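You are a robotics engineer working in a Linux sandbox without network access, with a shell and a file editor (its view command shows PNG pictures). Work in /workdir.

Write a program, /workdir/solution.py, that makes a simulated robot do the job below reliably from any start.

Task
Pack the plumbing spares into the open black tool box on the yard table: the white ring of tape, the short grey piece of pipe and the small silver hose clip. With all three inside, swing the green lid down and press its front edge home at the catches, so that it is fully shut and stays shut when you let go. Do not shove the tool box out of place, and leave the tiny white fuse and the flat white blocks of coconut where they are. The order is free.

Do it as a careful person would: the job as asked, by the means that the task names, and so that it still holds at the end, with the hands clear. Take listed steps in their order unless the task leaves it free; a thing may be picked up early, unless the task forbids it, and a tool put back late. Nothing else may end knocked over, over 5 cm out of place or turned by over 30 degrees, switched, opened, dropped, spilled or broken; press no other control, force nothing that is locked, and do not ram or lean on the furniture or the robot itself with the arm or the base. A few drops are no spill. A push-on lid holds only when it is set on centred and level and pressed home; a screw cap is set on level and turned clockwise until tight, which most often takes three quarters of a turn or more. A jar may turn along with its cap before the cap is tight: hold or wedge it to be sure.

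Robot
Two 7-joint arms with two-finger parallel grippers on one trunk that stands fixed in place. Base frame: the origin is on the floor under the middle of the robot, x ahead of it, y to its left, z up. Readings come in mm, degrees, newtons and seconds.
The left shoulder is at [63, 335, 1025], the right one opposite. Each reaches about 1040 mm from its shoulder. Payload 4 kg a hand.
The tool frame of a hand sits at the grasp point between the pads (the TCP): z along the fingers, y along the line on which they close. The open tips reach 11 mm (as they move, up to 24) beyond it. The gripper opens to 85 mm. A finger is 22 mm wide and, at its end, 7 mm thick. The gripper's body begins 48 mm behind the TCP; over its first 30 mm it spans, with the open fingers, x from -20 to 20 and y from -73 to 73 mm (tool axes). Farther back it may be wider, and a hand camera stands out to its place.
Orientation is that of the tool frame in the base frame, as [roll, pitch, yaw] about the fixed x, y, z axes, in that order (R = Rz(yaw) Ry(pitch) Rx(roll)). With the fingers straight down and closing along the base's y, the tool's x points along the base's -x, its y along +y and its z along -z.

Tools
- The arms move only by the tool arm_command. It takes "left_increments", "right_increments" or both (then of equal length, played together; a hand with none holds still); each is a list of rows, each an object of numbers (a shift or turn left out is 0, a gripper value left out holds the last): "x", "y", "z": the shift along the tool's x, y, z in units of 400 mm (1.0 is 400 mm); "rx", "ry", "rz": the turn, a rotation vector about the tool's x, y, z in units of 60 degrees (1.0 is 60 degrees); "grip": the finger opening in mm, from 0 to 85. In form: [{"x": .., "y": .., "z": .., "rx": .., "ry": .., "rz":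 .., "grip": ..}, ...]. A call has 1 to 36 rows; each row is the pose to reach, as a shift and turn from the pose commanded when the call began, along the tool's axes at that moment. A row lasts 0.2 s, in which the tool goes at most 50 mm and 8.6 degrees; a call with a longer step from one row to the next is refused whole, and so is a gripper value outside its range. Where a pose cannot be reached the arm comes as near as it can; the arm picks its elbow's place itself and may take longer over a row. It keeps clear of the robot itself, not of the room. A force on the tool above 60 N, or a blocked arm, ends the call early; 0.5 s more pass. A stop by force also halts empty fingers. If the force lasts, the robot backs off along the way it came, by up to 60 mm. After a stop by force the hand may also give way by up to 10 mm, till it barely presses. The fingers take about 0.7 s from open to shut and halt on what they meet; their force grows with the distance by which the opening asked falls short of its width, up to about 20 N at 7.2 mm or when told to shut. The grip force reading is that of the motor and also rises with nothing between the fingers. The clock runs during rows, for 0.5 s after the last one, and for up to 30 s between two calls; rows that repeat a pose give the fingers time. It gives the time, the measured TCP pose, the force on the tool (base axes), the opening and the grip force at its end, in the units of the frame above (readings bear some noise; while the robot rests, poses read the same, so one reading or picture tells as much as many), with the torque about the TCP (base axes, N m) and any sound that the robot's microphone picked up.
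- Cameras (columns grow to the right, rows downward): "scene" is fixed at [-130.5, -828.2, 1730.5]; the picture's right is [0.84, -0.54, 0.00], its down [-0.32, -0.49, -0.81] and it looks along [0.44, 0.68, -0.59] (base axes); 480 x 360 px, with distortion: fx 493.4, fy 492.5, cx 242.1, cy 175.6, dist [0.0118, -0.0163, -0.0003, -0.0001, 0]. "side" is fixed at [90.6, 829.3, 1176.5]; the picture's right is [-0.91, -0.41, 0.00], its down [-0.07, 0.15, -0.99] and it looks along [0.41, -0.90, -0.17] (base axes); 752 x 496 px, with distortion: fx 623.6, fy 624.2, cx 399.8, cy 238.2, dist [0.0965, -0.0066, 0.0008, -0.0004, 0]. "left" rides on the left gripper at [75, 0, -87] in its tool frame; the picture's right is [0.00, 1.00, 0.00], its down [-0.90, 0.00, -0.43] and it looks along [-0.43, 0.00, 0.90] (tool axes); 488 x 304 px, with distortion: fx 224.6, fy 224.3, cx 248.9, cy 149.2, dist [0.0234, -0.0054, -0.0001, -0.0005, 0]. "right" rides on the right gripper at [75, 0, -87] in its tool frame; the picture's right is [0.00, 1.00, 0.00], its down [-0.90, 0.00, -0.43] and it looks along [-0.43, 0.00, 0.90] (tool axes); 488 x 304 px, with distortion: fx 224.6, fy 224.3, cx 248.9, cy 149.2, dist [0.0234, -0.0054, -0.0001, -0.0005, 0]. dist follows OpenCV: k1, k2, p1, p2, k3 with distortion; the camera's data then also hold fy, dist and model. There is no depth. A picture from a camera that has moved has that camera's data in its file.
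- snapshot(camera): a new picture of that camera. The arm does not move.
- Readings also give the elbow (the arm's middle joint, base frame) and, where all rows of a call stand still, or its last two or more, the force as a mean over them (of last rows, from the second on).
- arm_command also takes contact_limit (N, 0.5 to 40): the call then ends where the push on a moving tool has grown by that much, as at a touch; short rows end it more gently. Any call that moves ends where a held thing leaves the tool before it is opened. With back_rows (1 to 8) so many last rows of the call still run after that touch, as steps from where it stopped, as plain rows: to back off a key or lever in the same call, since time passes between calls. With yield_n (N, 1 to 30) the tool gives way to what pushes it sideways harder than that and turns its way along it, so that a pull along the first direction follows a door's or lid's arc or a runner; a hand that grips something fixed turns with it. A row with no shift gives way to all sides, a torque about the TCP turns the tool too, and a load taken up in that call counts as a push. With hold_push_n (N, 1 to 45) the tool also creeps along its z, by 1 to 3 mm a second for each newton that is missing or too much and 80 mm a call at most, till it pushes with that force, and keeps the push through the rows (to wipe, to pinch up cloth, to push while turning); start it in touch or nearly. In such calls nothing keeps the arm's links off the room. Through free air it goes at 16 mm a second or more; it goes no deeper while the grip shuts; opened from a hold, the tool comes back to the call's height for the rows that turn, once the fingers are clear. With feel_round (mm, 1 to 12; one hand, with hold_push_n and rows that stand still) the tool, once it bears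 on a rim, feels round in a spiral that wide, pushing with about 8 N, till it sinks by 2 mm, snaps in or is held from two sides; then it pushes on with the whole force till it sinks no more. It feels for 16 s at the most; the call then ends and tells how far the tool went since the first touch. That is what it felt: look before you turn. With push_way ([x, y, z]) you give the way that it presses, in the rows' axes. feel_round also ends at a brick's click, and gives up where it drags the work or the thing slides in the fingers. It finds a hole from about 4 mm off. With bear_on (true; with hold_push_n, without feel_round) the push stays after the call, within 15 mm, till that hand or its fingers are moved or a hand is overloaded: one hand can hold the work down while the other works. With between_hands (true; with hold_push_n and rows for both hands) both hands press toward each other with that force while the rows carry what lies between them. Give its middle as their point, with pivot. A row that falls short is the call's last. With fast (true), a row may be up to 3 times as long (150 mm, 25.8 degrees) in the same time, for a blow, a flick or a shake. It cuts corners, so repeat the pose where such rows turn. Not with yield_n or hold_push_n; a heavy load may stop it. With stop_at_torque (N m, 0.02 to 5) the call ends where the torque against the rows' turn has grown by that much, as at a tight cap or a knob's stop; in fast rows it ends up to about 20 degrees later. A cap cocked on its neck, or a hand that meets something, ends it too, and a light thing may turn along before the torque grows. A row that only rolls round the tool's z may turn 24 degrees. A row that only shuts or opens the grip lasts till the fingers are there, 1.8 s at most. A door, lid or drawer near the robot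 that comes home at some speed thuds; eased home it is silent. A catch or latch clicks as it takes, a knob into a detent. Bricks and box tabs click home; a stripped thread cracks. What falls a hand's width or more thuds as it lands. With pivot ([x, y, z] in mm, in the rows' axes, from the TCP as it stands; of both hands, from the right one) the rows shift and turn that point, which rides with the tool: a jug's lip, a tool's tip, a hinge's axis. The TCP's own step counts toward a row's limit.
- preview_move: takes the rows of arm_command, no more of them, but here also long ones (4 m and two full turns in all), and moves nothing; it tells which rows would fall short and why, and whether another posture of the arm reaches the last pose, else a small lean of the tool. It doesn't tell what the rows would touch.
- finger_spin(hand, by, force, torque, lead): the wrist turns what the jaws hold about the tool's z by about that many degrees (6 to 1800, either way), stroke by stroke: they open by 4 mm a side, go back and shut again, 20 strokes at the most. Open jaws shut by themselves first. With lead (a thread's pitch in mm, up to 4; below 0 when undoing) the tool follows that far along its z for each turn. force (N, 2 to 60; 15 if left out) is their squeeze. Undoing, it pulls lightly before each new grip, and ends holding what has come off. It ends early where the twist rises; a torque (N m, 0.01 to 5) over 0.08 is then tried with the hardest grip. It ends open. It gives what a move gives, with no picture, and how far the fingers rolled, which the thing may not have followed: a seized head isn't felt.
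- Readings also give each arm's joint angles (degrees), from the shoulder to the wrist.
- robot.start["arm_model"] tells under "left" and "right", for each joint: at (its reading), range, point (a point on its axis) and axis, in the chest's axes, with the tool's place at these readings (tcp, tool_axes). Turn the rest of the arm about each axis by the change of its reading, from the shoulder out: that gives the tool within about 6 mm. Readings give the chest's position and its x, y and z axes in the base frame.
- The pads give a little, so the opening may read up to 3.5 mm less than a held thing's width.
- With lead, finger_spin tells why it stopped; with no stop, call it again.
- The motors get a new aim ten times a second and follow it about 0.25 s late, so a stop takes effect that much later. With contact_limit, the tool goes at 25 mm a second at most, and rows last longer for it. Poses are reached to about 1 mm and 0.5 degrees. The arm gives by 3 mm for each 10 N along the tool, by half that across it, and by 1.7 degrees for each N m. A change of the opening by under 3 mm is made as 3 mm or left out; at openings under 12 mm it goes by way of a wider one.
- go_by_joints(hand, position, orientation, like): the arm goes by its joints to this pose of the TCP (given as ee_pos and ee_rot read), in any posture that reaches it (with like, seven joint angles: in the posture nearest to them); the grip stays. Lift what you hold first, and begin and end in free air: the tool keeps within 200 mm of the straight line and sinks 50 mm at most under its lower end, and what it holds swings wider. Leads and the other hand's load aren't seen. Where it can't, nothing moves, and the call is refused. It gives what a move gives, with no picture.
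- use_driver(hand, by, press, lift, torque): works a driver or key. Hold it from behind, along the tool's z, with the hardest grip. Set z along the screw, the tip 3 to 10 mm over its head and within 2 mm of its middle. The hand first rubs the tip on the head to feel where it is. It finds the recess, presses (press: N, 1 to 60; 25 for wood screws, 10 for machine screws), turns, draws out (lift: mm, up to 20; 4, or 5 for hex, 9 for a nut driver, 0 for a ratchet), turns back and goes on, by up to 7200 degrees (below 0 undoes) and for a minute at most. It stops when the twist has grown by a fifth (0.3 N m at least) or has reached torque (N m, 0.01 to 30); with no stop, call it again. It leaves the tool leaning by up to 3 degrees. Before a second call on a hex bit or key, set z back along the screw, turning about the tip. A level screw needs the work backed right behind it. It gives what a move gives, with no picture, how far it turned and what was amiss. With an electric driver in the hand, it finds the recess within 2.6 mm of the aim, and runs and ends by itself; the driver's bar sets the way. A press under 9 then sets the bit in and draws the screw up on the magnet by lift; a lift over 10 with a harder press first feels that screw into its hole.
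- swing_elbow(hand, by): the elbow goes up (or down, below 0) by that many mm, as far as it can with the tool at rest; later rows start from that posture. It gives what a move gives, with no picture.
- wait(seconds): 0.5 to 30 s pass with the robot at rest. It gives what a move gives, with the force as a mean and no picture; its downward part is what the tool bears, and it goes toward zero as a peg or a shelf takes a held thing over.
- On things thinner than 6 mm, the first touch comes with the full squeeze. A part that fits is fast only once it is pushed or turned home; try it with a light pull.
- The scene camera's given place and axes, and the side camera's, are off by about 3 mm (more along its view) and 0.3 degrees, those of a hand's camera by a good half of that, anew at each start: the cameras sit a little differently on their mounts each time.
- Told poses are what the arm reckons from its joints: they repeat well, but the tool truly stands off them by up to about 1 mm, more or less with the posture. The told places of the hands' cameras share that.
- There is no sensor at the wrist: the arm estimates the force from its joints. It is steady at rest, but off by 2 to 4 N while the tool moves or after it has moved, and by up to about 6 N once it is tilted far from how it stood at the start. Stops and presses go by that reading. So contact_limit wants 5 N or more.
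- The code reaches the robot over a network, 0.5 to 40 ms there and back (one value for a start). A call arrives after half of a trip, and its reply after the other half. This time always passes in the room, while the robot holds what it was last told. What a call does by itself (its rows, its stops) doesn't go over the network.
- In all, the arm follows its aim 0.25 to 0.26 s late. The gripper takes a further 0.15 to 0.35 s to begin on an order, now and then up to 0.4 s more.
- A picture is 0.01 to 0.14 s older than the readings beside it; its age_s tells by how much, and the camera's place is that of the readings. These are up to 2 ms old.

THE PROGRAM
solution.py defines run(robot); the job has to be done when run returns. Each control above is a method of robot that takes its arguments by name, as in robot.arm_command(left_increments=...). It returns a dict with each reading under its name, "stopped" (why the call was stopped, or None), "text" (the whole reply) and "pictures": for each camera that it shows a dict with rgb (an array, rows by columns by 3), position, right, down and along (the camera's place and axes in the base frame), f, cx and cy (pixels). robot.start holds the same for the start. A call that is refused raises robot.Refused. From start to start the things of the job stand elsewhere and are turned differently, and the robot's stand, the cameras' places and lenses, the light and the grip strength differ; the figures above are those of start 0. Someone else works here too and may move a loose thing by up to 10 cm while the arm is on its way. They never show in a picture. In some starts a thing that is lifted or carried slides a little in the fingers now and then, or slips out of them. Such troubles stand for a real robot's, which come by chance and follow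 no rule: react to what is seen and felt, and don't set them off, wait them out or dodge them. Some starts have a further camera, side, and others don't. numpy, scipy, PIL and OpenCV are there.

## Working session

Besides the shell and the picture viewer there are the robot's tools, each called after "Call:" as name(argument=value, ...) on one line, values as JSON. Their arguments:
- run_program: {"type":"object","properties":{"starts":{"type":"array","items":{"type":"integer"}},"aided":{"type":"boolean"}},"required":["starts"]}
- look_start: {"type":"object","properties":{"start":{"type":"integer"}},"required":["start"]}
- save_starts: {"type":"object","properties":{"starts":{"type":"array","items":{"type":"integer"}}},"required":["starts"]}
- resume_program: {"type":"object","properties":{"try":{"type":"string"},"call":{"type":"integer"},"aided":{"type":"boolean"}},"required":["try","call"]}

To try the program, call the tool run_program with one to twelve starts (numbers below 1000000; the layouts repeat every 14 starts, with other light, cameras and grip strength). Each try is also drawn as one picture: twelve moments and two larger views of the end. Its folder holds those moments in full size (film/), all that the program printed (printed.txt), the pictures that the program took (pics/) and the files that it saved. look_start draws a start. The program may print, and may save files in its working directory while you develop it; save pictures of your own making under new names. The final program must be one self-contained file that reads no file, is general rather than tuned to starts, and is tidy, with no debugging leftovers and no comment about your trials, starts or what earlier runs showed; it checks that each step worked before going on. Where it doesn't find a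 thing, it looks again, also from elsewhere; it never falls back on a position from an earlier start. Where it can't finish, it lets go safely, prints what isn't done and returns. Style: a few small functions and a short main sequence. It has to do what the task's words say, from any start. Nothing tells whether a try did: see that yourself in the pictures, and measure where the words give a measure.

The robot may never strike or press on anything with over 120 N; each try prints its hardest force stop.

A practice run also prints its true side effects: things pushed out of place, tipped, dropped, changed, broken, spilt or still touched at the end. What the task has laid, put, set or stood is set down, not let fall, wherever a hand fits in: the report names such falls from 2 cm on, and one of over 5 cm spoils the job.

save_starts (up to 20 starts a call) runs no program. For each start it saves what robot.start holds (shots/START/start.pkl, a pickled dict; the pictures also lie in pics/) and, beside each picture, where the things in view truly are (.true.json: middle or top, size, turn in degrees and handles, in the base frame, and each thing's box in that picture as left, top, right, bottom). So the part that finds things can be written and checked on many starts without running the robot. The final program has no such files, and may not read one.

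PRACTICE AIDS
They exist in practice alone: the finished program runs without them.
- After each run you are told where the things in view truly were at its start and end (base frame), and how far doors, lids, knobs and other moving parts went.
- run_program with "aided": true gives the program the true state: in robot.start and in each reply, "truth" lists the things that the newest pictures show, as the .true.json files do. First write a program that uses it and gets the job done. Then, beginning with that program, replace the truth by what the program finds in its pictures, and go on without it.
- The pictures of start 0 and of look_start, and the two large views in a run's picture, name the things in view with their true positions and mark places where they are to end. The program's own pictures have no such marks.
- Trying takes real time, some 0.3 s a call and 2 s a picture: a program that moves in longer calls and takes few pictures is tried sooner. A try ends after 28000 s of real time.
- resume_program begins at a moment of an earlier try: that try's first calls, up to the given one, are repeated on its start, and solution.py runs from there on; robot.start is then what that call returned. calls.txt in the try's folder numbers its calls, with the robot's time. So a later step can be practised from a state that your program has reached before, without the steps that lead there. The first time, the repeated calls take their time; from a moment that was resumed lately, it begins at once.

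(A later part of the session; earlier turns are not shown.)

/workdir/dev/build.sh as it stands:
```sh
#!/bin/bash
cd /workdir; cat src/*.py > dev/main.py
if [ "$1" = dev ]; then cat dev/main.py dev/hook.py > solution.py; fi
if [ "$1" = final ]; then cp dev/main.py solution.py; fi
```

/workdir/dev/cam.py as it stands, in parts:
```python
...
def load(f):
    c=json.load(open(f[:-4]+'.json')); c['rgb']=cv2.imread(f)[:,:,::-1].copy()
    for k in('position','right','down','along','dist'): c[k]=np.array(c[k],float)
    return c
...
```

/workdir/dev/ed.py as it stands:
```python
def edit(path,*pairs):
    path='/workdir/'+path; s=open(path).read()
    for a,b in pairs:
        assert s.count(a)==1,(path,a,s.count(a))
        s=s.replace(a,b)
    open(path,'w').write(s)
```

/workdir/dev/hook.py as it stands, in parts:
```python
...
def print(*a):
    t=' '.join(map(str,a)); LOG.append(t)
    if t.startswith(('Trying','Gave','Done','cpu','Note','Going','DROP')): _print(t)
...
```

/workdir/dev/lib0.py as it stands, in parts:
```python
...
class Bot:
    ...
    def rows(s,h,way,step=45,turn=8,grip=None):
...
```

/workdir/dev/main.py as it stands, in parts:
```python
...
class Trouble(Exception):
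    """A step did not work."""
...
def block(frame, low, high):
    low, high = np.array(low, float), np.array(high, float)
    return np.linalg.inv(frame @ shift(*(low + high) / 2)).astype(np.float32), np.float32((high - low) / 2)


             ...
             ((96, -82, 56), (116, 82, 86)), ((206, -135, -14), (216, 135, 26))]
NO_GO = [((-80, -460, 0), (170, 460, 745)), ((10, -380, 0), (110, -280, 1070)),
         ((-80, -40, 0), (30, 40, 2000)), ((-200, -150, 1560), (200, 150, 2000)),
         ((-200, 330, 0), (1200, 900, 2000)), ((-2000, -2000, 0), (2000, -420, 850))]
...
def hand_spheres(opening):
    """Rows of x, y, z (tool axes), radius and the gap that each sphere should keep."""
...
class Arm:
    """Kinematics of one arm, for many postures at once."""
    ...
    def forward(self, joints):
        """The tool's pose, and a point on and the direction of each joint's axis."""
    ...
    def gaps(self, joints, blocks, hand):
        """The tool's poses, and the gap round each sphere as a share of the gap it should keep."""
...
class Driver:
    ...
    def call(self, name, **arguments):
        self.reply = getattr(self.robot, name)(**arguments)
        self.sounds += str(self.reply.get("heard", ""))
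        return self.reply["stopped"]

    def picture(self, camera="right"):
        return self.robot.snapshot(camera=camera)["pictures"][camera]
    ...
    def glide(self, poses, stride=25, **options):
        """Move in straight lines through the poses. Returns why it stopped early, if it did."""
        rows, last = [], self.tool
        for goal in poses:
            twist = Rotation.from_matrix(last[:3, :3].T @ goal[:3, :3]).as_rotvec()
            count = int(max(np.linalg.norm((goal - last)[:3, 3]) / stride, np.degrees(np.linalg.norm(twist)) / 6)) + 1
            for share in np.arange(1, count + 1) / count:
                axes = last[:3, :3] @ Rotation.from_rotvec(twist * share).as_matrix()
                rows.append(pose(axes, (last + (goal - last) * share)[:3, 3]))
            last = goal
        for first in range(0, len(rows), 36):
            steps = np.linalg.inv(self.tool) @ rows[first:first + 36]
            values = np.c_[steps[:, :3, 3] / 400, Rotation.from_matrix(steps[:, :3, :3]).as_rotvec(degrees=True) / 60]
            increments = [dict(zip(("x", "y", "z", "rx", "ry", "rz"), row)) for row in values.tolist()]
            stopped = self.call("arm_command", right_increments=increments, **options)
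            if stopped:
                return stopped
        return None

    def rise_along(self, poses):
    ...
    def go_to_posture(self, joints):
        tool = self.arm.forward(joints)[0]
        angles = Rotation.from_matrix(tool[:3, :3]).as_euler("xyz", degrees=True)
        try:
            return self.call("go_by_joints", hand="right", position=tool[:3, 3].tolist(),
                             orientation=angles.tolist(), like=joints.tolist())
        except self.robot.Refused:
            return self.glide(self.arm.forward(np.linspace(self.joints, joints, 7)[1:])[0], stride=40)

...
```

```bash
cd /workdir; cat src/7_*.py
```

```text
# ---------------------------------------------------------------- the job

class Scene:
    """What is known of the box and the spares."""

    def __init__(self, place, pictures):
        self.place, self.pictures, self.height_known = place, pictures, False
        self.lids = [LID_OPEN]  # the angles at which the lid may stand
        self.spares, self.packed, self.fallen, self.ground = {}, [], [], None
        self.mistakes = []  # doubtful sightings that came to nothing
        self.grasps = []  # the latest that were tried, since the last that took hold

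    @property
    def box(self):
        return box_frames(self.place)

    @property
    def blocks(self):
        return room_blocks(self.box) + box_blocks(self.box, *self.lids)

    def refit(self, *pictures):
        self.pictures += pictures
        self.place = fit_box(self.pictures[-6:], self.place[None], (4, 2), self.height_known)[0]

    def likely(self, kind, lying, spots):
        """Those of the spots where a spare may be.

        A clip on its band looks much like the fuse, so it counts only after a fall, on ground that was bare."""
        tried = np.reshape([mistake.spot for mistake in self.mistakes if mistake.kind is kind], (-1, 1, 3))
        keep = (np.linalg.norm(spots - tried, axis=-1) < 15).sum(0) < 2
        if kind in self.packed:
            keep &= in_box(self.box, spots)
        if kind is CLIP and lying and keep.any():
            keep &= (on_map(cv2.erode(self.ground, np.ones((3, 3))), spots[None])[0] > 0.99) & (kind in self.fallen)
        return spots[keep]

    def note(self, view, sought=None):
        """Take note of the sought spare, and of others that show clearly. Returns the former, if it shows."""
        found = find_spares(view, self.box, self.likely)
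        self.spares.update({kind: spare for kind, spare in found.items() if kind is sought or spare.match > 0.62})
        return found.get(sought)

    def clutter(self, but):
        others = [spare_points(spare) for spare in self.spares.values() if spare.kind is not but]
        return np.concatenate([np.zeros((0, 3))] + others)

    def expect(self, kind, place):
        """Take a spare to be under the place, till it is seen."""
        self.spares[kind] = Spare(kind, resting(self.box, place[None])[0], 0, False, 0)

    def middle(self):
        return resting(self.box, self.place[None])[0]

    def table_front(self):
        """A spot on the table, well in front of the box."""
        near_side = carried(self.box, vector([0, BOX_FRONT], 0, 0))[:, 0].min()
        return vector(near_side - 140, self.place[1], table_height(self.box))


def attempt(step, *arguments):
    """What the step returns, or None if it runs into trouble."""
    try:
        return step(*arguments)
    except Trouble as trouble:
        print(f"Trying again: {trouble}.")
        return None


def look_at(driver, scene, target, reach):
    stroke = driver.plan(look_shape(target, reach, scene.blocks), scene.blocks, hand_spheres(85))
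    driver.travel(stroke.joints[0], scene.blocks, hand_spheres(driver.width))
    driver.grip(85)
    return driver.view()


def find_box(driver):
    """Find the box from where the hands are, or else from further to the side; then measure it from near by."""
    pictures = driver.robot.start["pictures"]
    for aside in (90, -180, None):
        place, match = search_box(list(pictures.values()))
        if match > 1.2:
            break
        if aside is None:
            raise Trouble("the open tool box was not found")
        driver.glide([shift(0, aside, 20) @ driver.tool])
        pictures = {camera: driver.picture(camera) for camera in ("scene", "right")}
    scene = Scene(place, [pictures[camera] for camera in ("left", "right") if camera in pictures])
    scene.refit(look_at(driver, scene, scene.middle(), 430).picture)
    view = look_at(driver, scene, scene.table_front(), 330)
    scene.refit(view.picture)
    scene.ground = bare_ground(scene.pictures, scene.box, scene.table_front())
    scene.note(view)
    return scene


def search(driver, scene, kind):
    """Look for a spare where it should be, then ever farther round. Returns it and the view that shows it."""
    first = scene.spares[kind].spot if kind in scene.spares else scene.table_front()
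    targets = resting(scene.box, np.mgrid[340:830:120, -110:380:120].reshape(2, -1).T)
    for reach in (290, 230):
        for target in [first, *targets[np.argsort(np.linalg.norm(targets - first, axis=-1))]]:
            view = attempt(look_at, driver, scene, target, reach)
            spare = view and scene.note(view, kind)
            if spare:
                return spare, view
        scene.mistakes.clear()
    raise Trouble(f"the {kind.name} was not found")


def plan_grasp(driver, scene, spare, view, failed):
    """A grasp of the spare and the opening for it, with less room beside the fingers if need be."""
    clutter = np.r_[scene.clutter(but=spare.kind), white_points(view, spare.spot)]
    for room in (18, 10):
        opening = 2 * spare.kind.radius + room + 6 * (spare.kind is CLIP)
        hand = hand_spheres(opening)
        try:
            shape = shunning(*grasp_shape(spare, box_blocks(scene.box, LID_OPEN), failed), hand, clutter)
            return driver.plan(shape, scene.blocks, hand), opening
        except Trouble:
            continue
    raise Trouble(f"the {spare.kind.name} lies where the fingers cannot get at it")


def hover_over(driver, scene, spare, view):
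    """Bring the open fingers over the spare. Returns the spare as seen from there, and the poses down to it."""
    failed = scene.grasps[-2:]
    for _ in range(3):
        stroke, opening = plan_grasp(driver, scene, spare, view, failed)
        scene.grasps = failed + [stroke.poses[0]]
        driver.grip(opening)
        driver.travel(stroke.joints[-1], scene.blocks, hand_spheres(opening))
        planned, view = spare, driver.view()
        spare = scene.note(view, planned.kind) or seen_again(view, scene.box, planned)
        if not spare:
            break
        turned = abs(np.sin(np.radians(spare.bearing - planned.bearing)))
        if np.linalg.norm(spare.spot - planned.spot) < 7 and turned < 0.3:
            return spare, shift(*spare.spot - planned.spot) @ stroke.poses
    raise Trouble(f"the {planned.kind.name} is not where it seemed to be")


def pick_up(driver, scene, spare, view):
    """Go down to the spare, feel for the ground beside it, grip it and lift it. Returns the pose of the grasp."""
    spare, poses = hover_over(driver, scene, spare, view)
    kind = spare.kind
    try:
        bumped = driver.glide(poses[:1:-1], stride=10, contact_limit=10)
        seen = seen_again(driver.view(), scene.box, spare)
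        if bumped or not seen or np.linalg.norm(seen.spot - spare.spot) > 6:
            raise Trouble(f"the {kind.name} is no longer under the fingers")
        poses = shift(*seen.spot - spare.spot) @ poses
        touched = driver.glide([poses[1], poses[0], shift(0, 0, -24) @ poses[0]], stride=2, contact_limit=6)
        shorter = (tip_reach(grip_width(spare)) - tip_reach(driver.opening)) * -poses[0, 2, 2]
        higher = driver.tool[2, 3] - (poses[0, 2, 3] - TIP_GAP - shorter)
        if not touched or higher > 7.5:
            raise Trouble(f"the fingers did not reach the ground beside the {kind.name}")
        poses = shift(0, 0, higher) @ poses
        driver.glide(poses[:1])
        driver.grip(0)
        narrowest = 4 if in_box(scene.box, spare.spot) else grip_width(spare) - 6
        if not narrowest < driver.width < 2 * kind.radius + 13:
            driver.grip(2 * kind.radius + 18)
            raise Trouble(f"the fingers missed the {kind.name}")
        scene.grasps.clear()
        scene.ground[np.linalg.norm((CELLS - spare.spot)[..., :2], axis=-1) < kind.radius + 22] = 1
        if not scene.height_known:
            scene.place[2], scene.height_known = scene.place[2] + higher, True
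    finally:
        driver.rise_along(poses)
    if not driver.holding:
        raise Trouble(f"the {kind.name} slipped out of the fingers")
    return poses[0]


def put_in_box(driver, scene, kind, grasp):
    """Carry the held spare, low and over the table, into the box, and let go once it bears on the floor."""
    box, opening = scene.box, 2 * kind.radius + 18
    hand = hand_spheres(opening)
    laden = np.r_[hand, [(0, 0, 12, kind.radius + 6, 15)]]
    falling = fall_risk(scene.ground, table_height(box))
    shape = shunning(*set_down_shape(box, kind, grasp, falling), laden + (0, 0, 0, 8, 0), scene.clutter(but=kind))
    stroke = driver.plan(shape, scene.blocks, hand)

    def risk(tools):
        tipped = (1 - tools[..., 2, :3] @ grasp[2, :3]) * ~in_box(box, tools[..., :3, 3])
        return falling(tools[..., :3, 3]) + 15 * tipped.mean(-1)

    driver.travel(stroke.joints[-1], scene.blocks, laden, risk)
    try:
        if not driver.holding or driver.glide(stroke.poses[-2:0:-1]):
            raise Trouble(f"the {kind.name} did not get down into the box")
        stopped = driver.glide([stroke.poses[0], shift(0, 0, -20) @ stroke.poses[0]], stride=2.5, contact_limit=6)
        if "blocked" in str(stopped):
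            raise Trouble(f"the arm was blocked before the {kind.name} was down")
        driver.glide([shift(0, 0, 1) @ driver.tool])
        driver.grip(opening)
        scene.expect(kind, driver.tool[:3, 3])
    finally:
        if in_box(box, driver.tool[:3, 3]):
            driver.rise_along(stroke.poses)


def pack(driver, scene, kind):
    """Put a spare into the box and see that it is there. One that slips is found and picked up again."""
    grasp, set_down, tries_in_box = None, False, 0
    for _ in range(14):
        if not driver.holding:
            spare, view = search(driver, scene, kind)
            if grasp is not None and in_box(scene.box, spare.spot):
                tries_in_box += 1
                if set_down or tries_in_box > 4:
                    scene.pictures.append(view.picture)
                    return set_down
        try:
            if not driver.holding:
                set_down, grasp = False, pick_up(driver, scene, spare, view)
            put_in_box(driver, scene, kind, grasp)
            set_down = True
        except Trouble as trouble:
            print(f"Trying again: {trouble}.")
            driver.call("wait", seconds=2)
            if driver.opening == 0 and not driver.holding:
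                scene.expect(kind, driver.tool[:3, 3])
                scene.fallen.append(kind)
            elif spare.match < 0.6 and (grasp is None or not in_box(scene.box, spare.spot)):
                scene.mistakes.append(spare)
    raise Trouble(f"the {kind.name} could not be brought into the box")


def swing_lid(driver, scene, margin):
    """Take the lid's end between the open fingers and lower it."""
    scene.refit()
    planned, hand = scene.box, hand_spheres(FORK)
    blocks = room_blocks(planned) + box_blocks(planned)
    stroke = driver.plan(swing_shape(planned), blocks, hand + (0, 0, 0, margin, 0), entry=0)
    driver.grip(FORK)
    driver.travel(stroke.joints[0], scene.blocks, hand)
    scene.refit(driver.picture())
    poses = scene.box @ np.linalg.inv(planned) @ stroke.poses
    if driver.glide(poses[:4], stride=8, contact_limit=8):
        driver.glide(poses[:1])
        raise Trouble("the fingers met something on their way round the lid")
    driver.glide(poses[4:-2], stride=12)
    driver.glide([shift(*(poses[-1] - poses[-3])[:3, 3]) @ driver.tool], stride=4)
    scene.lids = [LID_OPEN, LID_DOWN]


def lid_is_down(driver, scene):
    """Look down on the box, to see how its lid stands and to measure its place anew."""
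    scene.pictures = [look_at(driver, scene, scene.middle(), 430).picture]
    fits = {angle: fit_box(scene.pictures, scene.place[None], (8, 4, 2), True, angle) for angle in (LID_OPEN, LID_DOWN)}
    angle = max(fits, key=lambda angle: fits[angle][1])
    scene.place, scene.lids = fits[angle][0], [angle]
    return angle == LID_DOWN


def lower_lid(driver, scene):
    for margin in (0, 3, 5, 1, 0):
        if scene.lids == [LID_OPEN]:
            attempt(swing_lid, driver, scene, margin)
        if attempt(lid_is_down, driver, scene):
            return
    raise Trouble("the lid did not come down")


def press_catch(driver, scene, along, force):
    """Press the lid's front edge down over a catch. Returns whether it ended as low as a shut lid."""
    hand = hand_spheres(0)
    blocks = room_blocks(scene.box) + box_blocks(scene.box, 0)
    stroke = driver.plan(press_shape(scene.box, along), blocks, hand)
    driver.travel(stroke.joints[-1], scene.blocks, hand)
    driver.glide(stroke.poses[-2:0:-1])
    touched = driver.glide([shift(0, 0, -20 - force) @ stroke.poses[0]], stride=2.5, contact_limit=force)
    low = driver.tool[2, 3] < stroke.poses[0, 2, 3]
    driver.rise_along(stroke.poses)
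    return touched and low


def shut_lid(driver, scene):
    driver.sounds = ""
    lower_lid(driver, scene)
    driver.grip(0)
    right = -np.sign(scene.box[1, 1]) * CATCH
    for force in (14, 26, 38):
        pressed = [attempt(press_catch, driver, scene, along, force) for along in (right, -right)]
        if all(pressed) and "click" in driver.sounds:
            return
    raise Trouble("the catches did not take")


def let_go(driver):
    """Lower whatever is held till it bears on something, and open the fingers."""
    if driver.holding:
        above = driver.tool
        driver.glide([shift(0, 0, -400) @ above], stride=10, contact_limit=7)
        driver.grip(min(driver.width + 12, 85))
        driver.glide([above])


def run(robot):
    driver = Driver(robot)
    to_do = [f"packing the {kind.name}" for kind in SPARES] + ["shutting the lid"]
    try:
        driver.park_left_arm()
        scene = find_box(driver)
        for kind in SPARES:
            try:
                if not pack(driver, scene, kind):
                    print(f"Note: the {kind.name} fell into the box and could not be picked up again.")
                scene.packed.append(kind)
                to_do.remove(f"packing the {kind.name}")
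            except Trouble as trouble:
                let_go(driver)
                print(f"Going on, though {trouble}.")
        if len(to_do) > 1:
            raise Trouble("not all spares are in the box")
        shut_lid(driver, scene)
        driver.glide([shift(-40, 0, 60) @ driver.tool])
        print("Done: all three spares are in the box, and its lid is latched.")
    except (Trouble, robot.Refused) as trouble:
        let_go(driver)
        print(f"Gave up, as {trouble}. Not done: {', '.join(to_do)}.")
```

```bash
cd /workdir; cat src/4_*.py src/5_*.py; cat dev/hook.py
```

```text
# ---------------------------------------------------------------- finding the box

def corners(low, high, taper=0):
    bits = np.array([(i & 1, i >> 1 & 1, i >> 2) for i in range(8)])
    return np.where(bits, high, low) + taper * (1 - bits[:, 2:]) * (1 - 2 * bits) * (1, 1, 0)


# Each edge of a six-sided solid: its two corners, and a further corner of each of its two faces.
EDGES = np.array([(i, i ^ a, i ^ b, i ^ c) for a, b, c in ((1, 2, 4), (2, 1, 4), (4, 1, 2))
                  for i in range(8) if not i & a])
BOX_SOLID = corners((4.5, -198.5, -124), (209, 198.5, -5), taper=6), np.repeat([0, 0, 10], 4)
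LID_SOLID = corners((4.5, -197.5, 0), (207.5, 197.5, 54)), np.array([0, 0, 13, 13] * 2 + [9] * 4)


def project(picture, points):
    """The column and row of each point; -1000 for points out of the lens's field."""
    local = (points - picture["position"]) @ np.transpose([picture["right"], picture["down"], picture["along"]])
    flat = local[..., :2] / np.maximum(local[..., 2:], 1)
    spread = (flat ** 2).sum(-1, keepdims=True)
    k1, k2 = picture["dist"][:2]
    bent = flat * (1 + k1 * spread + k2 * spread ** 2)
    pixels = bent * (picture["f"], picture["fy"]) + (picture["cx"], picture["cy"])
    return np.where((local[..., 2:] > 1) & (spread < 2), pixels, -1000)


def sample(image, pixels):
    """The image's values at the pixels; NaN outside it."""
    places = np.float32(pixels).reshape(-1, pixels.shape[-2], 2)
    values = [cv2.remap(image, part, None, cv2.INTER_LINEAR, borderValue=[np.nan] * 4)
              for part in np.array_split(places, len(places) // 30000 + 1)]
    return np.concatenate(values).reshape(pixels.shape[:-1] + image.shape[2:])


def shades(picture, blur):
    """How dark and how green each pixel is, on scales that exposure and colour cast only offset."""
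    red, green, blue = cv2.split(cv2.GaussianBlur(np.float32(picture["rgb"]), (0, 0), blur) + 25)
    return cv2.merge([-np.log(red + green + blue), np.log(green / red)])


def outline_steps(picture, image, frames, solid, span):
    """The image's step from `span` pixels outside to as far inside, along a solid's outline in each frame."""
    points, rounding = solid
    first, second = points[EDGES[:, 0]], points[EDGES[:, 1]]
    eye = carried(np.linalg.inv(frames), np.array([picture["position"]]))
    normal = unit(np.cross(first - eye, second - eye))
    side = np.sign(((points[EDGES[:, 2:]] - first[:, None]) * normal[:, :, None]).sum(-1)).mean(-1, keepdims=True)
    along = first[:, None] + (second - first)[:, None] * np.linspace(0.06, 0.94, 14)[:, None]
    inset = rounding[:, None] * (np.abs(normal).sum(-1, keepdims=True) - 1)
    reach = np.linalg.norm(along - eye[:, None], axis=-1, keepdims=True) * span / picture["f"]
    places = (along + (side * normal)[:, :, None] * (inset[:, :, None] + offset) for offset in (reach, -reach))
    inner, outer = (sample(image, project(picture, carried(frames[:, None], part))) for part in places)
    return np.nan_to_num(inner - outer), np.linalg.norm(second - first, axis=-1) / 400


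def box_match(views, boxes, span, lid_angle):
    """How well the outlines of a dark box and its green lid show in the views, for each pose."""
    total = 0
    for picture, image in views:
        steps, lengths = outline_steps(picture, image, boxes, BOX_SOLID, span)
        total += np.tanh(np.maximum(steps[..., 0], 0) / 1.0).mean(-1) @ lengths
        steps, lengths = outline_steps(picture, image, lid_frame(boxes, lid_angle), LID_SOLID, span)
        total += np.tanh(np.maximum(steps, 0) / (1.2, 0.3)).mean(-2) @ (0.5, 1) @ lengths
    return total / len(views)


def box_frames(values):
    """Frames of the box from rows of its middle's x and y, the hinge's height and its heading."""
    x, y, z, heading = np.transpose(values)
    return shift(x, y, z) @ turn(Z, heading) @ shift(-106, 0, 0)


def fit_box(pictures, samples, spans, height_known=False, lid_angle=LID_OPEN):
    """The best pose of the box near the samples, refined from coarse to fine, and how well it matches."""
    for span in spans:
        views = [(picture, shades(picture, span / 2)) for picture in pictures]
        best, cost = evolve(lambda s: -box_match(views, box_frames(s), span, lid_angle), samples,
                            np.array([2.5, 2.5, 0 if height_known else 1.5, 0.7]) * span, 16, size=40, keep=4)
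        samples = best[None]
    return best, -cost


def search_box(pictures):
    """The pose of the box, looked for all over the table."""
    views = [(picture, shades(picture, 7)) for picture in pictures]
    samples = RNG.uniform((480, -200, 800, 0), (900, 320, 890, 360), (12, 500, 4))
    matches = np.concatenate([box_match(views, box_frames(part), 14, LID_OPEN) for part in samples])
    samples = samples.reshape(-1, 4)[np.argsort(-matches)[:120]]
    quarters = samples[:, 3] // 90
    fits = [fit_box(pictures, samples[quarters == quarter], (12, 6, 3)) for quarter in np.unique(quarters)]
    return max(fits, key=lambda fit: fit[1])


# ---------------------------------------------------------------- finding the spares

Spare = namedtuple("Spare", "kind spot bearing lying match")
View = namedtuple("View", "picture field")
WORK_AREA = (220, -330), (950, 420)
CELLS = vector(np.arange(0, 1000, 10), np.arange(-500, 500, 10)[:, None], 0)  # of a map of the table
# For each spare, flat on its end (0) and lying on its round side (1): the least match that counts, and how much
# brighter and bluer it is than the ground round it, least and most, on wood and in the box.
Look = namedtuple("Look", "sure on_wood in_box")
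LOOKS = {(TAPE, 0): Look(0.5, [(0.28, 0.12), (2, 1)], [(0.45, -0.1), (2, 1)]),
         (TAPE, 1): Look(0.7, [(0.28, 0.12), (2, 1)], [(0.45, -0.1), (2, 1)]),
         (PIPE, 0): Look(0.62, [(-0.6, 0.15), (0.22, 0.4)], [(-0.5, 0.03), (0.75, 0.2)]),
         (PIPE, 1): Look(0.52, [(-0.6, 0.15), (0.22, 0.4)], [(-0.5, 0.03), (0.75, 0.2)]),
         (CLIP, 0): Look(0.4, [(-0.55, 0), (0.03, 0.15)], [(-0.4, -0.03), (0.2, 0.06)]),
         (CLIP, 1): Look(0.33, [(-0.55, 0.1), (0.3, 0.35)], [(-0.4, -0.02), (0.6, 0.15)])}


def camera_tool(picture):
    """The pose of the tool that a hand's camera rides on."""
    axes = np.transpose([-np.array(picture["down"]), picture["right"], picture["along"]])
    return pose(axes, picture["position"]) @ turn(Y, 25.4) @ shift(*-CAMERA)


def hand_view(picture, opening):
    """A hand's picture with, for each pixel: the cosine and sine of twice its edge's angle (faded
    where edges are faint), its brightness and its blueness. The fingers are blanked out."""
    red, green, blue = cv2.split(np.log(cv2.GaussianBlur(np.float32(picture["rgb"]), (0, 0), 0.8) + 20))
    tones = cv2.merge([(red + green + blue) / 3, blue - red])
    dx, dy = cv2.Sobel(tones, -1, 1, 0, scale=0.1), cv2.Sobel(tones, -1, 0, 1, scale=0.1)
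    tensor = cv2.merge([(dy * dy - dx * dx).sum(-1), (-2 * dx * dy).sum(-1), (dx * dx + dy * dy).sum(-1)])
    tensor = cv2.GaussianBlur(tensor, (0, 0), 0.5)
    field = np.dstack([tensor[..., :2] / (tensor[..., 2:] + 0.018 ** 2), tones])
    tips = carried(camera_tool(picture), vector(11, [-opening / 2, opening / 2], tip_reach(opening)))
    (left, top), (right, _) = project(picture, tips).astype(int)
    field[top - 3:, :left + 3] = field[top - 3:, right - 3:] = field[top + 70:] = np.nan
    return View(picture, field)


def edge_agreement(view, pixels):
    """For each piece of a line of pixels: its run, its length in view, and how well it follows an edge."""
    step = np.diff(pixels, axis=-2)
    run = step @ (1, 1j) + 1e-6
    edges = sample(view.field, pixels[..., 1:, :] - step / 2)[..., :2] @ (1, 1j)
    return run, np.minimum(np.abs(run), 30) * np.isfinite(edges), np.nan_to_num(edges * run.conj() / run).real


def tube_pixels(picture, kind, lying, spots, bearings):
    """The mouth's rim and the outline, in the picture, of a spare that rests on each of the spots."""
    rise = kind.radius if lying else kind.height / 2
    frames = shift(*(spots + rise * Z).T) @ turn(Z, bearings) @ turn(Y, 90.0 * lying)
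    eye = carried(np.linalg.inv(frames), np.array([picture["position"]]))[:, 0]
    facing = frames @ turn(Z, np.degrees(np.arctan2(eye[:, 1], eye[:, 0])))
    facing[:, :3, 2] *= np.sign(eye[:, 2:])
    angles = np.radians(np.r_[np.linspace(-90, 270, 17), 270, 270, np.linspace(270, 450, 7), 90, 90, 90])
    heights = np.r_[[3] * 17, 1, -1, [-3] * 7, -1, 1, 3] * kind.height / 6
    circle = vector(np.cos(angles), np.sin(angles), 0)
    return [project(picture, carried(facing, (circle * radius + heights[:, None] * Z)[part]))
            for radius, part in ((kind.bore, slice(17)), (kind.radius, slice(8, None)))]


def spare_match(view, kind, lying, spots, bearings, boxed):
    """How well a spare on each of the spots shows, 1 at best: by its edges all round, and by its tone."""
    mouth, outline = tube_pixels(view.picture, kind, lying, spots, bearings)
    (_, mouth_seen, mouth_fit), (run, seen, fit) = edge_agreement(view, mouth), edge_agreement(view, outline)
    length = seen.sum(-1) + 1e-6
    edges = ((fit * seen).sum(-1) + (mouth_fit * mouth_seen).sum(-1) * 0.7) / (length + mouth_seen.sum(-1) * 0.7 + 4)
    uneven = (fit - ((fit * seen).sum(-1) / length)[:, None]) * seen
    lopsided = np.max([np.abs((uneven * (run / np.abs(run)) ** k).sum(-1)) for k in (1, 2)], 0) / length
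    middle = outline.mean(-2, keepdims=True)
    core, inner, outer = (sample(view.field, middle + (outline - middle) * scale)[..., 2:]
                          for scale in (0.35, 1 - 4 / kind.radius, 1 + 4.5 / kind.radius))
    tone = np.median(np.nan_to_num(inner - outer), axis=-2)
    low, high = np.moveaxis(np.array(LOOKS[kind, lying][1:])[np.int8(boxed)], 1, 0)
    ground = np.median(np.nan_to_num(outer[..., 0], nan=9), axis=-1)
    may_shine = boxed | (kind is CLIP and bool(lying))
    glare = np.maximum(np.nan_to_num(core[..., 0]).max(-1) - ground - high[:, 0] - 0.2, 0) * ~may_shine
    in_view = np.minimum(length / np.abs(run).sum(-1) / 0.8, 1)
    return edges * in_view - 0.7 * lopsided - glare - np.abs(tone - np.clip(tone, low, high)) @ (1, 3)


def hidden(blocks, eye, points):
    """Whether a block stands between the eye and each point."""
    found = np.zeros(len(points), bool)
    for inverse, half in blocks:
        origin = carried(inverse, eye[None])
        faces = (np.array([[-half], [half]]) - origin) / (carried(inverse, points) - origin + 1e-9)
        found |= np.maximum(faces.min(0).max(-1), 0) < np.minimum(faces.max(0).min(-1), 1)
    return found


def in_box(box, points):
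    across, along, _ = np.moveaxis((points - box[:3, 3]) @ box[:3, :3], -1, 0)
    return (across > 0) & (across < BOX_FRONT) & (np.abs(along) < BOX_END)


def resting(box, places):
    """The spots at these x and y, on the table or on the box's floor."""
    spots = vector(places[:, 0], places[:, 1], table_height(box))
    return spots + in_box(box, spots)[:, None] * (BOX_HEIGHT + BOX_FLOOR) * Z


def open_spots(picture, box, rise):
    """Spots all over the picture where a thing that high would be in plain view."""
    height, width = picture["rgb"].shape[:2]
    columns, rows = np.mgrid[20:width - 20:3, 12:0.7 * height:3].reshape(2, -1)
    rays = vector((columns - picture["cx"]) / picture["f"], (rows - picture["cy"]) / picture["fy"], 1)
    rays = rays @ [picture["right"], picture["down"], picture["along"]]
    rays, eye = rays[unit(rays)[:, 2] < -0.45], np.array(picture["position"])
    spots = resting(box, eye + rays * (table_height(box) + rise - eye[2]) / rays[:, 2:])
    spots = spots[np.all((spots[:, :2] > WORK_AREA[0]) & (spots[:, :2] < WORK_AREA[1]), -1)]
    return spots[~hidden(box_blocks(box, LID_OPEN), eye, spots + rise * Z)]


def screw_bearing(view, spot):
    """The way in which the screw's housing stands out from a hose clip on the spot."""
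    bearings = np.arange(0, 360, 4)
    outline = vector([12, 14, 16] + [17.5] * 4 + [16, 14, 12], [-5.5] * 4 + [-2, 2] + [5.5] * 4, 8.5)
    top = vector([[13.5], [15.5]], [-4, -2, 0, 2, 4], 8).reshape(-1, 3)
    outline, top = (project(view.picture, carried(shift(*spot) @ turn(Z, bearings), part)) for part in (outline, top))
    _, seen, fit = edge_agreement(view, outline)
    blueness = np.ma.masked_invalid(sample(view.field, top)[..., 3])
    unlike_ground = np.abs(blueness - np.ma.median(blueness)).filled(0).mean(-1)
    return bearings[np.argmax((fit * seen).sum(-1) / (seen.sum(-1) + 1) + 4 * unlike_ground)]


def fit_spare(view, box, kind, lying, spots):
    """The best match for a spare near any of the spots."""
    def cost(samples):
        places = resting(box, samples)
        return -spare_match(view, kind, lying, places, samples[:, 2], in_box(box, places))

    bearings = range(0, 180, 20) if lying else [0]
    samples = np.concatenate([vector(spots[:, 0], spots[:, 1], bearing) for bearing in bearings])
    costs = np.concatenate([cost(part) for part in np.array_split(samples, len(samples) // 2000 + 1)])
    best, lowest = evolve(cost, samples[np.argsort(costs)[:40]], np.array([2.5, 2.5, 10 * lying]), 8, size=160, keep=30)
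    spot = resting(box, best[None])[0]
    return Spare(kind, spot, screw_bearing(view, spot) if kind is CLIP and not lying else best[2], lying, -lowest)


def find_spares(view, box, likely):
    """The spares that show in the view, on those spots that likely(kind, lying, spots) leaves.

    Each one found is blanked out in the view, lest a part of it pass for the next."""
    found = {}
    for kind in SPARES:
        spots = open_spots(view.picture, box, kind.height / 2)
        fits = [fit_spare(view, box, kind, lying, left) for lying in (0, 1) if len(left := likely(kind, lying, spots))]
        fits = [fit for fit in fits if fit.match > LOOKS[kind, fit.lying].sure]
        spare = max(fits, key=lambda fit: fit.match, default=None)
        if spare:
            outline = np.int32(tube_pixels(view.picture, kind, spare.lying, spare.spot[None], spare.bearing)[1].round())
            cv2.fillPoly(view.field, outline, [np.nan] * 4)
            cv2.polylines(view.field, outline, True, [np.nan] * 4, 3)
            found[kind] = spare
    return found


def seen_again(view, box, spare):
    """The spare as it shows in a new view, or None if it is not about where it was."""
    again = fit_spare(view, box, spare.kind, spare.lying, spare.spot + np.mgrid[-6:7:2, -6:7:2, :1].reshape(3, -1).T)
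    return again if again.match > LOOKS[spare.kind, spare.lying].sure - 0.1 else None


def white_points(view, spot):
    """Points on the white things that lie round a spot on the table."""
    steps = np.arange(-72, 73, 4)
    tops = spot + vector(steps, steps[:, None], 16)
    tones = np.ma.masked_invalid(sample(view.field, project(view.picture, tops))[..., 2:])
    white = tops[np.all((tones - np.ma.median(tones, (0, 1))).filled(0) > (0.25, 0.1), -1)]
    return np.r_[white, white - 11 * Z]


def bare_ground(pictures, box, clear_spot):
    """A map of the cells: 1 in the box and on bare wood, which has the colour of the ground round the clear spot."""
    cells = CELLS.reshape(-1, 3) + clear_spot[2] * Z
    near, votes = np.linalg.norm(cells - clear_spot, axis=-1) < 110, 0
    for picture in pictures:
        colour = np.log(sample(cv2.blur(np.float32(picture["rgb"]), (3, 3)), project(picture, cells[None]))[0] + 5)
        colour[hidden(box_blocks(box, LID_OPEN), np.array(picture["position"]), cells) | (colour.max(-1) < 4)] = np.nan
        hue = np.ma.masked_invalid(np.diff(colour))
        votes += np.sign(1 - (((hue - np.ma.median(hue[near], 0)) / (0.06, 0.09)) ** 2).sum(-1)).filled(0)
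    by_box = distance([block(box, (0, -BOX_END, -200), (BOX_FRONT, BOX_END, 0))], cells) < 60
    bare = np.float32((votes > 0) | (votes == 0) & by_box | in_box(box, cells)).reshape(CELLS.shape[:2])
    return cv2.morphologyEx(bare, cv2.MORPH_OPEN, np.ones((3, 3)))


def on_map(chart, places):
    """The map's values under rows of places; 0 beyond it."""
    return np.nan_to_num(sample(chart, (places - CELLS[0, 0])[..., :2] / 10))


def fall_risk(ground, table):
    """A cost for ways along which a spare that slips might not land on bare ground."""
    safety = cv2.GaussianBlur(ground, (0, 0), 5)

    def risk(places):
        hazard = 1 - on_map(safety, places[:, 1:])
        strides, falls = np.linalg.norm(np.diff(places, axis=1), axis=-1), np.abs(places[:, 1:, 2] - table)
        return (strides * (0.05 + 0.7 * hazard + 2 * hazard ** 2) * (0.5 + falls / 200)).sum(-1) / 40
    return risk


def spare_points(spare):
    """Points that fill the room a spare takes up."""
    reach = spare.kind.radius + 5 * (spare.lying or spare.kind is CLIP)
    profile = vector(np.arange(reach, 0, -3)[:, None], 0, np.arange(spare.kind.height, 0, -3)).reshape(-1, 3)
    return spare.spot + carried(turn(Z, np.arange(0, 360, 15)), profile).reshape(-1, 3)



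# ---- dev hook
import sys,time; sys.path.insert(0,'/workdir/dev')
from rec import Rec
np.set_printoptions(precision=1,suppress=True,linewidth=200)
NAME={TAPE:'tape roll',PIPE:'pipe socket',CLIP:'hose clip'}
R=None
_print=print; LOG=[]
def print(*a):
    t=' '.join(map(str,a)); LOG.append(t)
    if t.startswith(('Trying','Gave','Done','cpu','Note','Going','DROP')): _print(t)
import rec; rec.print=print
def tbox():
    if 'tool box lid' not in R.truth or 'tool box' not in R.truth: return None
    L=R.truth['tool box lid']; ax=unit(np.array(L['axis'])); yaw=np.radians(R.truth['tool box']['yaw']); ax=unit(ax-np.array([np.cos(yaw),np.sin(yaw),0]))
    f=np.cross(Z,ax); return pose(np.column_stack([f,np.cross(Z,f),Z]),L['pivot'])
def boxerr(b):
    t=tbox()
    if t is None: return b[:3,3]
    d=np.linalg.inv(t)@b; return np.r_[d[:3,3],np.degrees(np.arctan2(d[1,0],d[0,0]))]
def wrap(owner,name,after):
    f=owner[name] if isinstance(owner,dict) else getattr(owner,name)
    def g(*a,**k):
        t=time.process_time(); r=f(*a,**k); after(r,time.process_time()-t,*a,**k); return r
    if isinstance(owner,dict): owner[name]=g
    else: setattr(owner,name,g)
def sp(s):
    t=R.truth.get(NAME[s.kind]); e=''
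    if t:
        c=np.array(t['centre'])
        if s.kind is CLIP: a=np.radians(t['yaw']); c[:2]-=3.3*np.array([np.cos(a),np.sin(a)])
        e=' e%.0f'%np.linalg.norm((c-s.spot)[:2])
    return '%s%s %.2f (%.0f,%.0f)%s'%(s.kind.name[0],'L'*int(s.lying),s.match,*s.spot[:2],e)
G=globals()
wrap(G,'search_box',lambda r,t,*a:print('search_box %.2f'%r[1],boxerr(box_frames(r[0]))))
wrap(Scene,'refit',lambda r,t,s,*a:print('[%d] refit'%R.n,boxerr(s.box)))
wrap(G,'find_spares',lambda r,t,*a:print('[%d]   see'%R.n,' | '.join(sp(s) for s in r.values())))
wrap(G,'fit_spare',lambda r,t,v,b,k,l,s:len(s)==49 and print('[%d]   low'%R.n,sp(r)))
wrap(G,'plan_stroke',lambda r,t,*a,**k:(r.cost>5 or t>15) and print('    plan cost %.1f %.0fs n%d'%(r.cost,t,len(r.poses))))
wrap(G,'pick_up',lambda r,t,d,s,*a:print('[%d] picked w'%R.n,d.width,'z %.1f'%table_height(s.box),'tilt %.0f'%np.degrees(np.arccos(-r[2,2]))))
wrap(G,'fit_box',lambda r,t,p,s,sp,*a:len(a)==2 and print('  lid match',a[1],'%.2f'%r[1],R.truth.get('tool box lid',{}).get('now'),boxerr(box_frames(r[0]))))
wrap(G,'press_catch',lambda r,t,d,s,a,f:print('[%d] pressed'%R.n,f,bool(r),d.sounds))
INJECT=int(open('/workdir/dev/inject').read()); IR=None; left={}; fuse=[None]; cur=[None]
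_call=Driver.call
def call(self,name,**a):
    r=_call(self,name,**a)
    if fuse[0] is not None and self.holding and name!='wait' and not r:
        fuse[0]-=1
        if fuse[0]<0 and self.tool[2,3]>790:
            fuse[0]=None; left[cur[0]]-=1
            _call(self,'arm_command',right_increments=[{'grip':min(85.,self.width+25)}]); _call(self,'arm_command',right_increments=[{'grip':0.}])
            print('DROP',cur[0].name,self.tool[:3,3]); return 'the held thing left the tool'
    return r
Driver.call=call
def armed(r,t,d,s,spare,v):
    cur[0]=spare.kind; fuse[0]=int(IR.choice([0,1,1,2,2,3,5])) if left.setdefault(spare.kind,INJECT)>0 else None
wrap(G,'pick_up',armed)
_run=run
def run(robot):
    global R,IR
    IR=np.random.default_rng(int(robot.start['right_ee_pos'][2]*10+robot.start['pictures']['scene']['f']*100))
    R=Rec(robot,verbose=False); t=time.process_time()
    try: _run(R)
    finally: R.save(); print('cpu %.0f s, robot %.0f s'%(time.process_time()-t,[r for n,k,r in R.log if 'time' in r][-1]['time'])); open('dev.txt','w').write('\n'.join(LOG)+'\n')
```

```bash
cd /workdir; cat dev/rec.py | head -60; tail -5 runs/036_start12/calls.txt | cut -c1-600; python3 - <<'E'
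import pickle,numpy as np
log=pickle.load(open('runs/036_start12/log.pkl','rb'))
for n,k,r in log[-5:]:
    print(n,{a:(len(b),b[0],b[-1]) if isinstance(b,list) and isinstance(b[0],dict) else b for a,b in k.items()})
    print('   ',{a:r.get(a) for a in ('right_ee_pos','right_ee_rot','stopped','left_elbow','left_ee_pos','right_joint angles')} if isinstance(r,dict) else r)
E
```

```text
import pickle, numpy as np, time
class Rec:
    """logging proxy round the robot"""
    def __init__(s,robot,verbose=True):
        s._r=robot; s.start=robot.start; s.Refused=robot.Refused; s.log=[('start',{},robot.start)]; s.truth={}; s.coco={}; s.verbose=verbose; s._note(robot.start); s.n=0
    def _note(s,rep):
        for t in rep.get('truth',[]) or []:
            if t['name']=='coconut piece': s.coco[tuple(np.round(np.array(t['centre'])/20))]=t
            else: s.truth[t['name']]=t
    def __getattr__(s,name):
        def f(**kw):
            try: rep=getattr(s._r,name)(**kw)
            except s.Refused as e:
                print('   REFUSED',name,e,{k:np.round(v).tolist() for k,v in kw.items() if k in('position','orientation','like')}); raise
            s.n+=1; s._note(rep); s.log.append((name,kw,rep))
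            if 'right_ee_pos' in rep:
                ex={k:v for k,v in rep.items() if not k.startswith(('left_','right_','chest','right joints','left joints','stopped in')) and k not in('text','time','truth','pictures') and v}
                if 'changed by as much' in str(ex.get('stopped')): ex.pop('stopped')
                dev=''
                if name=='go_by_joints' and kw['hand']=='right':
                    d=np.abs(np.array(rep['right_joint angles'])-kw['like']).max()
                    if d>8: dev='JOINT DEV %.0f'%d
                if s.verbose or ex or dev: print('  [%d] %.0fs'%(s.n,rep['time']),name[:5],rep['right_ee_pos'],'F',rep['right_ft_force'],'w',rep['right_gripper_width'],dev,str(ex)[:200] if ex else '')
            return rep
        return f
    def save(s): pickle.dump(s.log,open('log.pkl','wb'))
21 46.2 s arm_command
22 46.2 s snapshot
23 48.3 s arm_command
24 48.4 s snapshot
25 50.8 s arm_command
arm_command {'right_increments': (6, {'x': 0.023872738254419233, 'y': 6.373687840621756e-05, 'z': 0.0035179196986763373, 'rx': -0.015136954493384428, 'ry': -0.03102468807695614, 'rz': -0.01724822925548978}, {'x': 0.15703789618831734, 'y': 0.007719463979068451, 'z': 0.008501442801540407, 'rx': -0.13063275136182811, 'ry': -0.16567168176469113, 'rz': -0.10558481609511446})}
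    {'right_ee_pos': [279.0, 183.3, 846.0], 'right_ee_rot': [-178.7, 40.9, 160.8], 'stopped': None, 'left_elbow': [52.0, 523.1, 1399.0], 'left_ee_pos': [329.6, 480.1, 1229.8], 'right_joint angles': [81.1, 54.6, -11.4, 73.8, 48.9, 76.8, 48.7]}
snapshot {'camera': 'right'}
    {'right_ee_pos': None, 'right_ee_rot': None, 'stopped': None, 'left_elbow': None, 'left_ee_pos': None, 'right_joint angles': None}
arm_command {'right_increments': (13, {'x': 0.018725558719009144, 'y': 0.0037651922240659274, 'z': -0.0016535023004814774, 'rx': -0.022151525344348118, 'ry': -0.017650324627726307, 'rz': -0.012395411235439293}, {'x': 0.03751161868536911, 'y': 0.01815592181645144, 'z': 0.22798541178750584, 'rx': -0.04430305068869624, 'ry': -0.03530064925545258, 'rz': -0.024790822470878604}), 'contact_limit': 10}
    {'right_ee_pos': [278.1, 183.1, 845.9], 'right_ee_rot': [-178.7, 40.8, 160.8], 'stopped': None, 'left_elbow': [52.0, 523.1, 1399.0], 'left_ee_pos': [329.6, 480.1, 1229.8], 'right_joint angles': [81.1, 54.6, -11.5, 73.8, 48.8, 76.8, 48.6]}
snapshot {'camera': 'right'}
    {'right_ee_pos': None, 'right_ee_rot': None, 'stopped': None, 'left_elbow': None, 'left_ee_pos': None, 'right_joint angles': None}
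arm_command {'right_increments': (36, {'x': 0.0006824486021417897, 'y': 0.0003901956433785614, 'z': 0.0049131843018327005, 'rx': -0.0008051081141955764, 'ry': -0.0006721339712847821, 'rz': -0.00045076000123434837}, {'x': 0.024568149677097608, 'y': 0.01404704316162629, 'z': 0.17687463486598248, 'rx': -0.028983892111041434, 'ry': -0.024196822966248623, 'rz': -0.016227360044438314}), 'contact_limit': 6}
    {'right_ee_pos': [285.9, 181.6, 834.6], 'right_ee_rot': [-178.6, 40.9, 161.3], 'stopped': None, 'left_elbow': [52.0, 523.1, 1399.0], 'left_ee_pos': [329.6, 480.1, 1229.8], 'right_joint angles': [84.4, 54.7, -3.6, 75.0, 44.3, 72.0, 51.3]}
```

```bash
cd /workdir; bash dev/build.sh none; python3 - <<'E'
import pickle,numpy as np,sys
sys.path.insert(0,'dev')
from main import *
np.set_printoptions(precision=1,suppress=True,linewidth=200)
log=pickle.load(open('runs/036_start12/log.pkl','rb'))
arm=Arm(log[0][2],'right'); left=Arm(log[0][2],'left')
lj=np.array(log[-1][2]['left_joint angles'])
print(left.forward(lj)[1])
for n,k,r in log[-5::2]:
    j=np.array(r['right_joint angles'])
    tool,points,axes=arm.forward(j)
    print(points)
    for name,b in (('mirror',((10,280,0),(110,380,1070))),('big',((0,270,0),(130,400,1100))),('nogo',None)):
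        blocks=[block(np.eye(4),*b)] if b else [block(np.eye(4),*p) for p in NO_GO]
        hand=hand_spheres(66)
        _,g=arm.gaps(j[None],blocks,hand)
        i=g.argmin(); print(name,'%.2f'%g.min(),i,len(hand))
E
```

```text
[[  60.   330.1  896.5]
 [  54.7  330.2 1024.9]
 [  51.3  429.5 1210.5]
 [  52.2  523.3 1398.9]
 [ 235.9  493.6 1493. ]
 [ 330.3  481.  1539.3]
 [ 330.1  480.5 1371.9]]
[[  59.8 -329.9  896.5]
 [  65.1 -330.8 1024.9]
 [  97.9 -162.3 1146.8]
 [ 118.3    7.3 1269.7]
 [  98.   172.8 1144.4]
 [  90.6  256.7 1080.1]
 [ 192.9  217.   953.5]]
mirror -0.94 40 34
big -1.79 40 34
nogo 0.53 37 34
[[  59.8 -329.9  896.5]
 [  65.1 -330.8 1024.9]
 [  97.9 -162.3 1146.8]
 [ 118.3    7.3 1269.7]
 [  97.6  172.8 1144.5]
 [  90.1  256.7 1080.2]
 [ 192.   217.   953.4]]
mirror -0.94 40 34
big -1.79 40 34
nogo 0.53 37 34
[[  59.8 -329.9  896.5]
 [  65.1 -330.5 1024.9]
 [  88.2 -160.2 1146.5]
 [  98.7   11.1 1268.4]
 [  95.6  172.  1135.9]
 [  97.   253.6 1068.2]
 [ 199.5  214.2  941.8]]
mirror -1.11 40 34
big -1.63 40 34
nogo -0.37 37 34
```

```bash
cd /workdir/dev; python3 - <<'E'
from ed import edit
edit('src/2_models.py',
("""NO_GO = [((-80, -460, 0), (170, 460, 745)), ((10, -380, 0), (110, -280, 1070)),
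""","""NO_GO = [((-80, -460, 0), (170, 460, 745)), ((10, -380, 0), (110, -280, 1070)), ((10, 295, 0), (110, 380, 1070)),
"""))
edit('src/6_driver.py',
("""        self.reply = getattr(self.robot, name)(**arguments)
""","""        try:
            self.reply = getattr(self.robot, name)(**arguments)
        except self.robot.Refused as refusal:
            raise Trouble(f"a move was refused: {refusal}") from None
"""),
("""            steps = np.linalg.inv(self.tool) @ rows[first:first + 36]
""","""            part = rows[first:first + 36]
            steps = np.linalg.inv(self.tool) @ part
"""),
("""            if stopped:
                return stopped
        return None
""","""            if stopped or np.linalg.norm((self.tool - part[-1])[:3, 3]) > 20:
                return stopped or "the arm was blocked"
        return None
"""),
("""        except self.robot.Refused:
            return self.glide(""","""        except Trouble:
            return self.glide("""))
edit('src/7_job.py',("except (Trouble, robot.Refused) as trouble:","except Trouble as trouble:"))
E
cd ..; bash dev/build.sh none; python3 - <<'E'
import pickle,numpy as np,sys,glob
sys.path.insert(0,'dev')
from main import *
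b=[block(np.eye(4),(10,295,0),(110,380,1070))]
res=[]
for f in sorted(glob.glob('runs/0[23]*/log.pkl')):
    try: log=pickle.load(open(f,'rb'))
    except Exception as e: continue
    if 'arm_model' not in log[0][2]: continue
    arm=Arm(log[0][2],'right')
    j=np.array([r['right_joint angles'] for n,k,r in log if 'right_joint angles' in r])
    _,g=arm.gaps(j,b,hand_spheres(66))
    res.append((g.min(),f))
res.sort(); print(len(res)); print([(round(float(a),2),f[5:-8]) for a,f in res[:10]])
E
```

```text
55
[(-0.61, '036_start7'), (-0.45, '036_start12'), (0.34, '036_start6'), (0.49, '032_start9'), (1.24, '033_start11'), (1.4, '034_start9'), (1.51, '034_start1'), (2.11, '033_start26'), (2.36, '035_start13'), (5.14, '032_start1')]
```

```bash
cd /workdir; bash dev/build.sh final; awk 'length>120' solution.py; wc -l solution.py; python3 -c "import solution"; python3 -m pyflakes solution.py 2>&1 | head; grep -n "open(\|pickle\|import " solution.py
```

```text
1143 solution.py
python3.13: No module named pyflakes
7:from collections import namedtuple
9:import cv2
10:import numpy as np
11:from scipy.spatial import KDTree
12:from scipy.spatial.transform import Rotation
```

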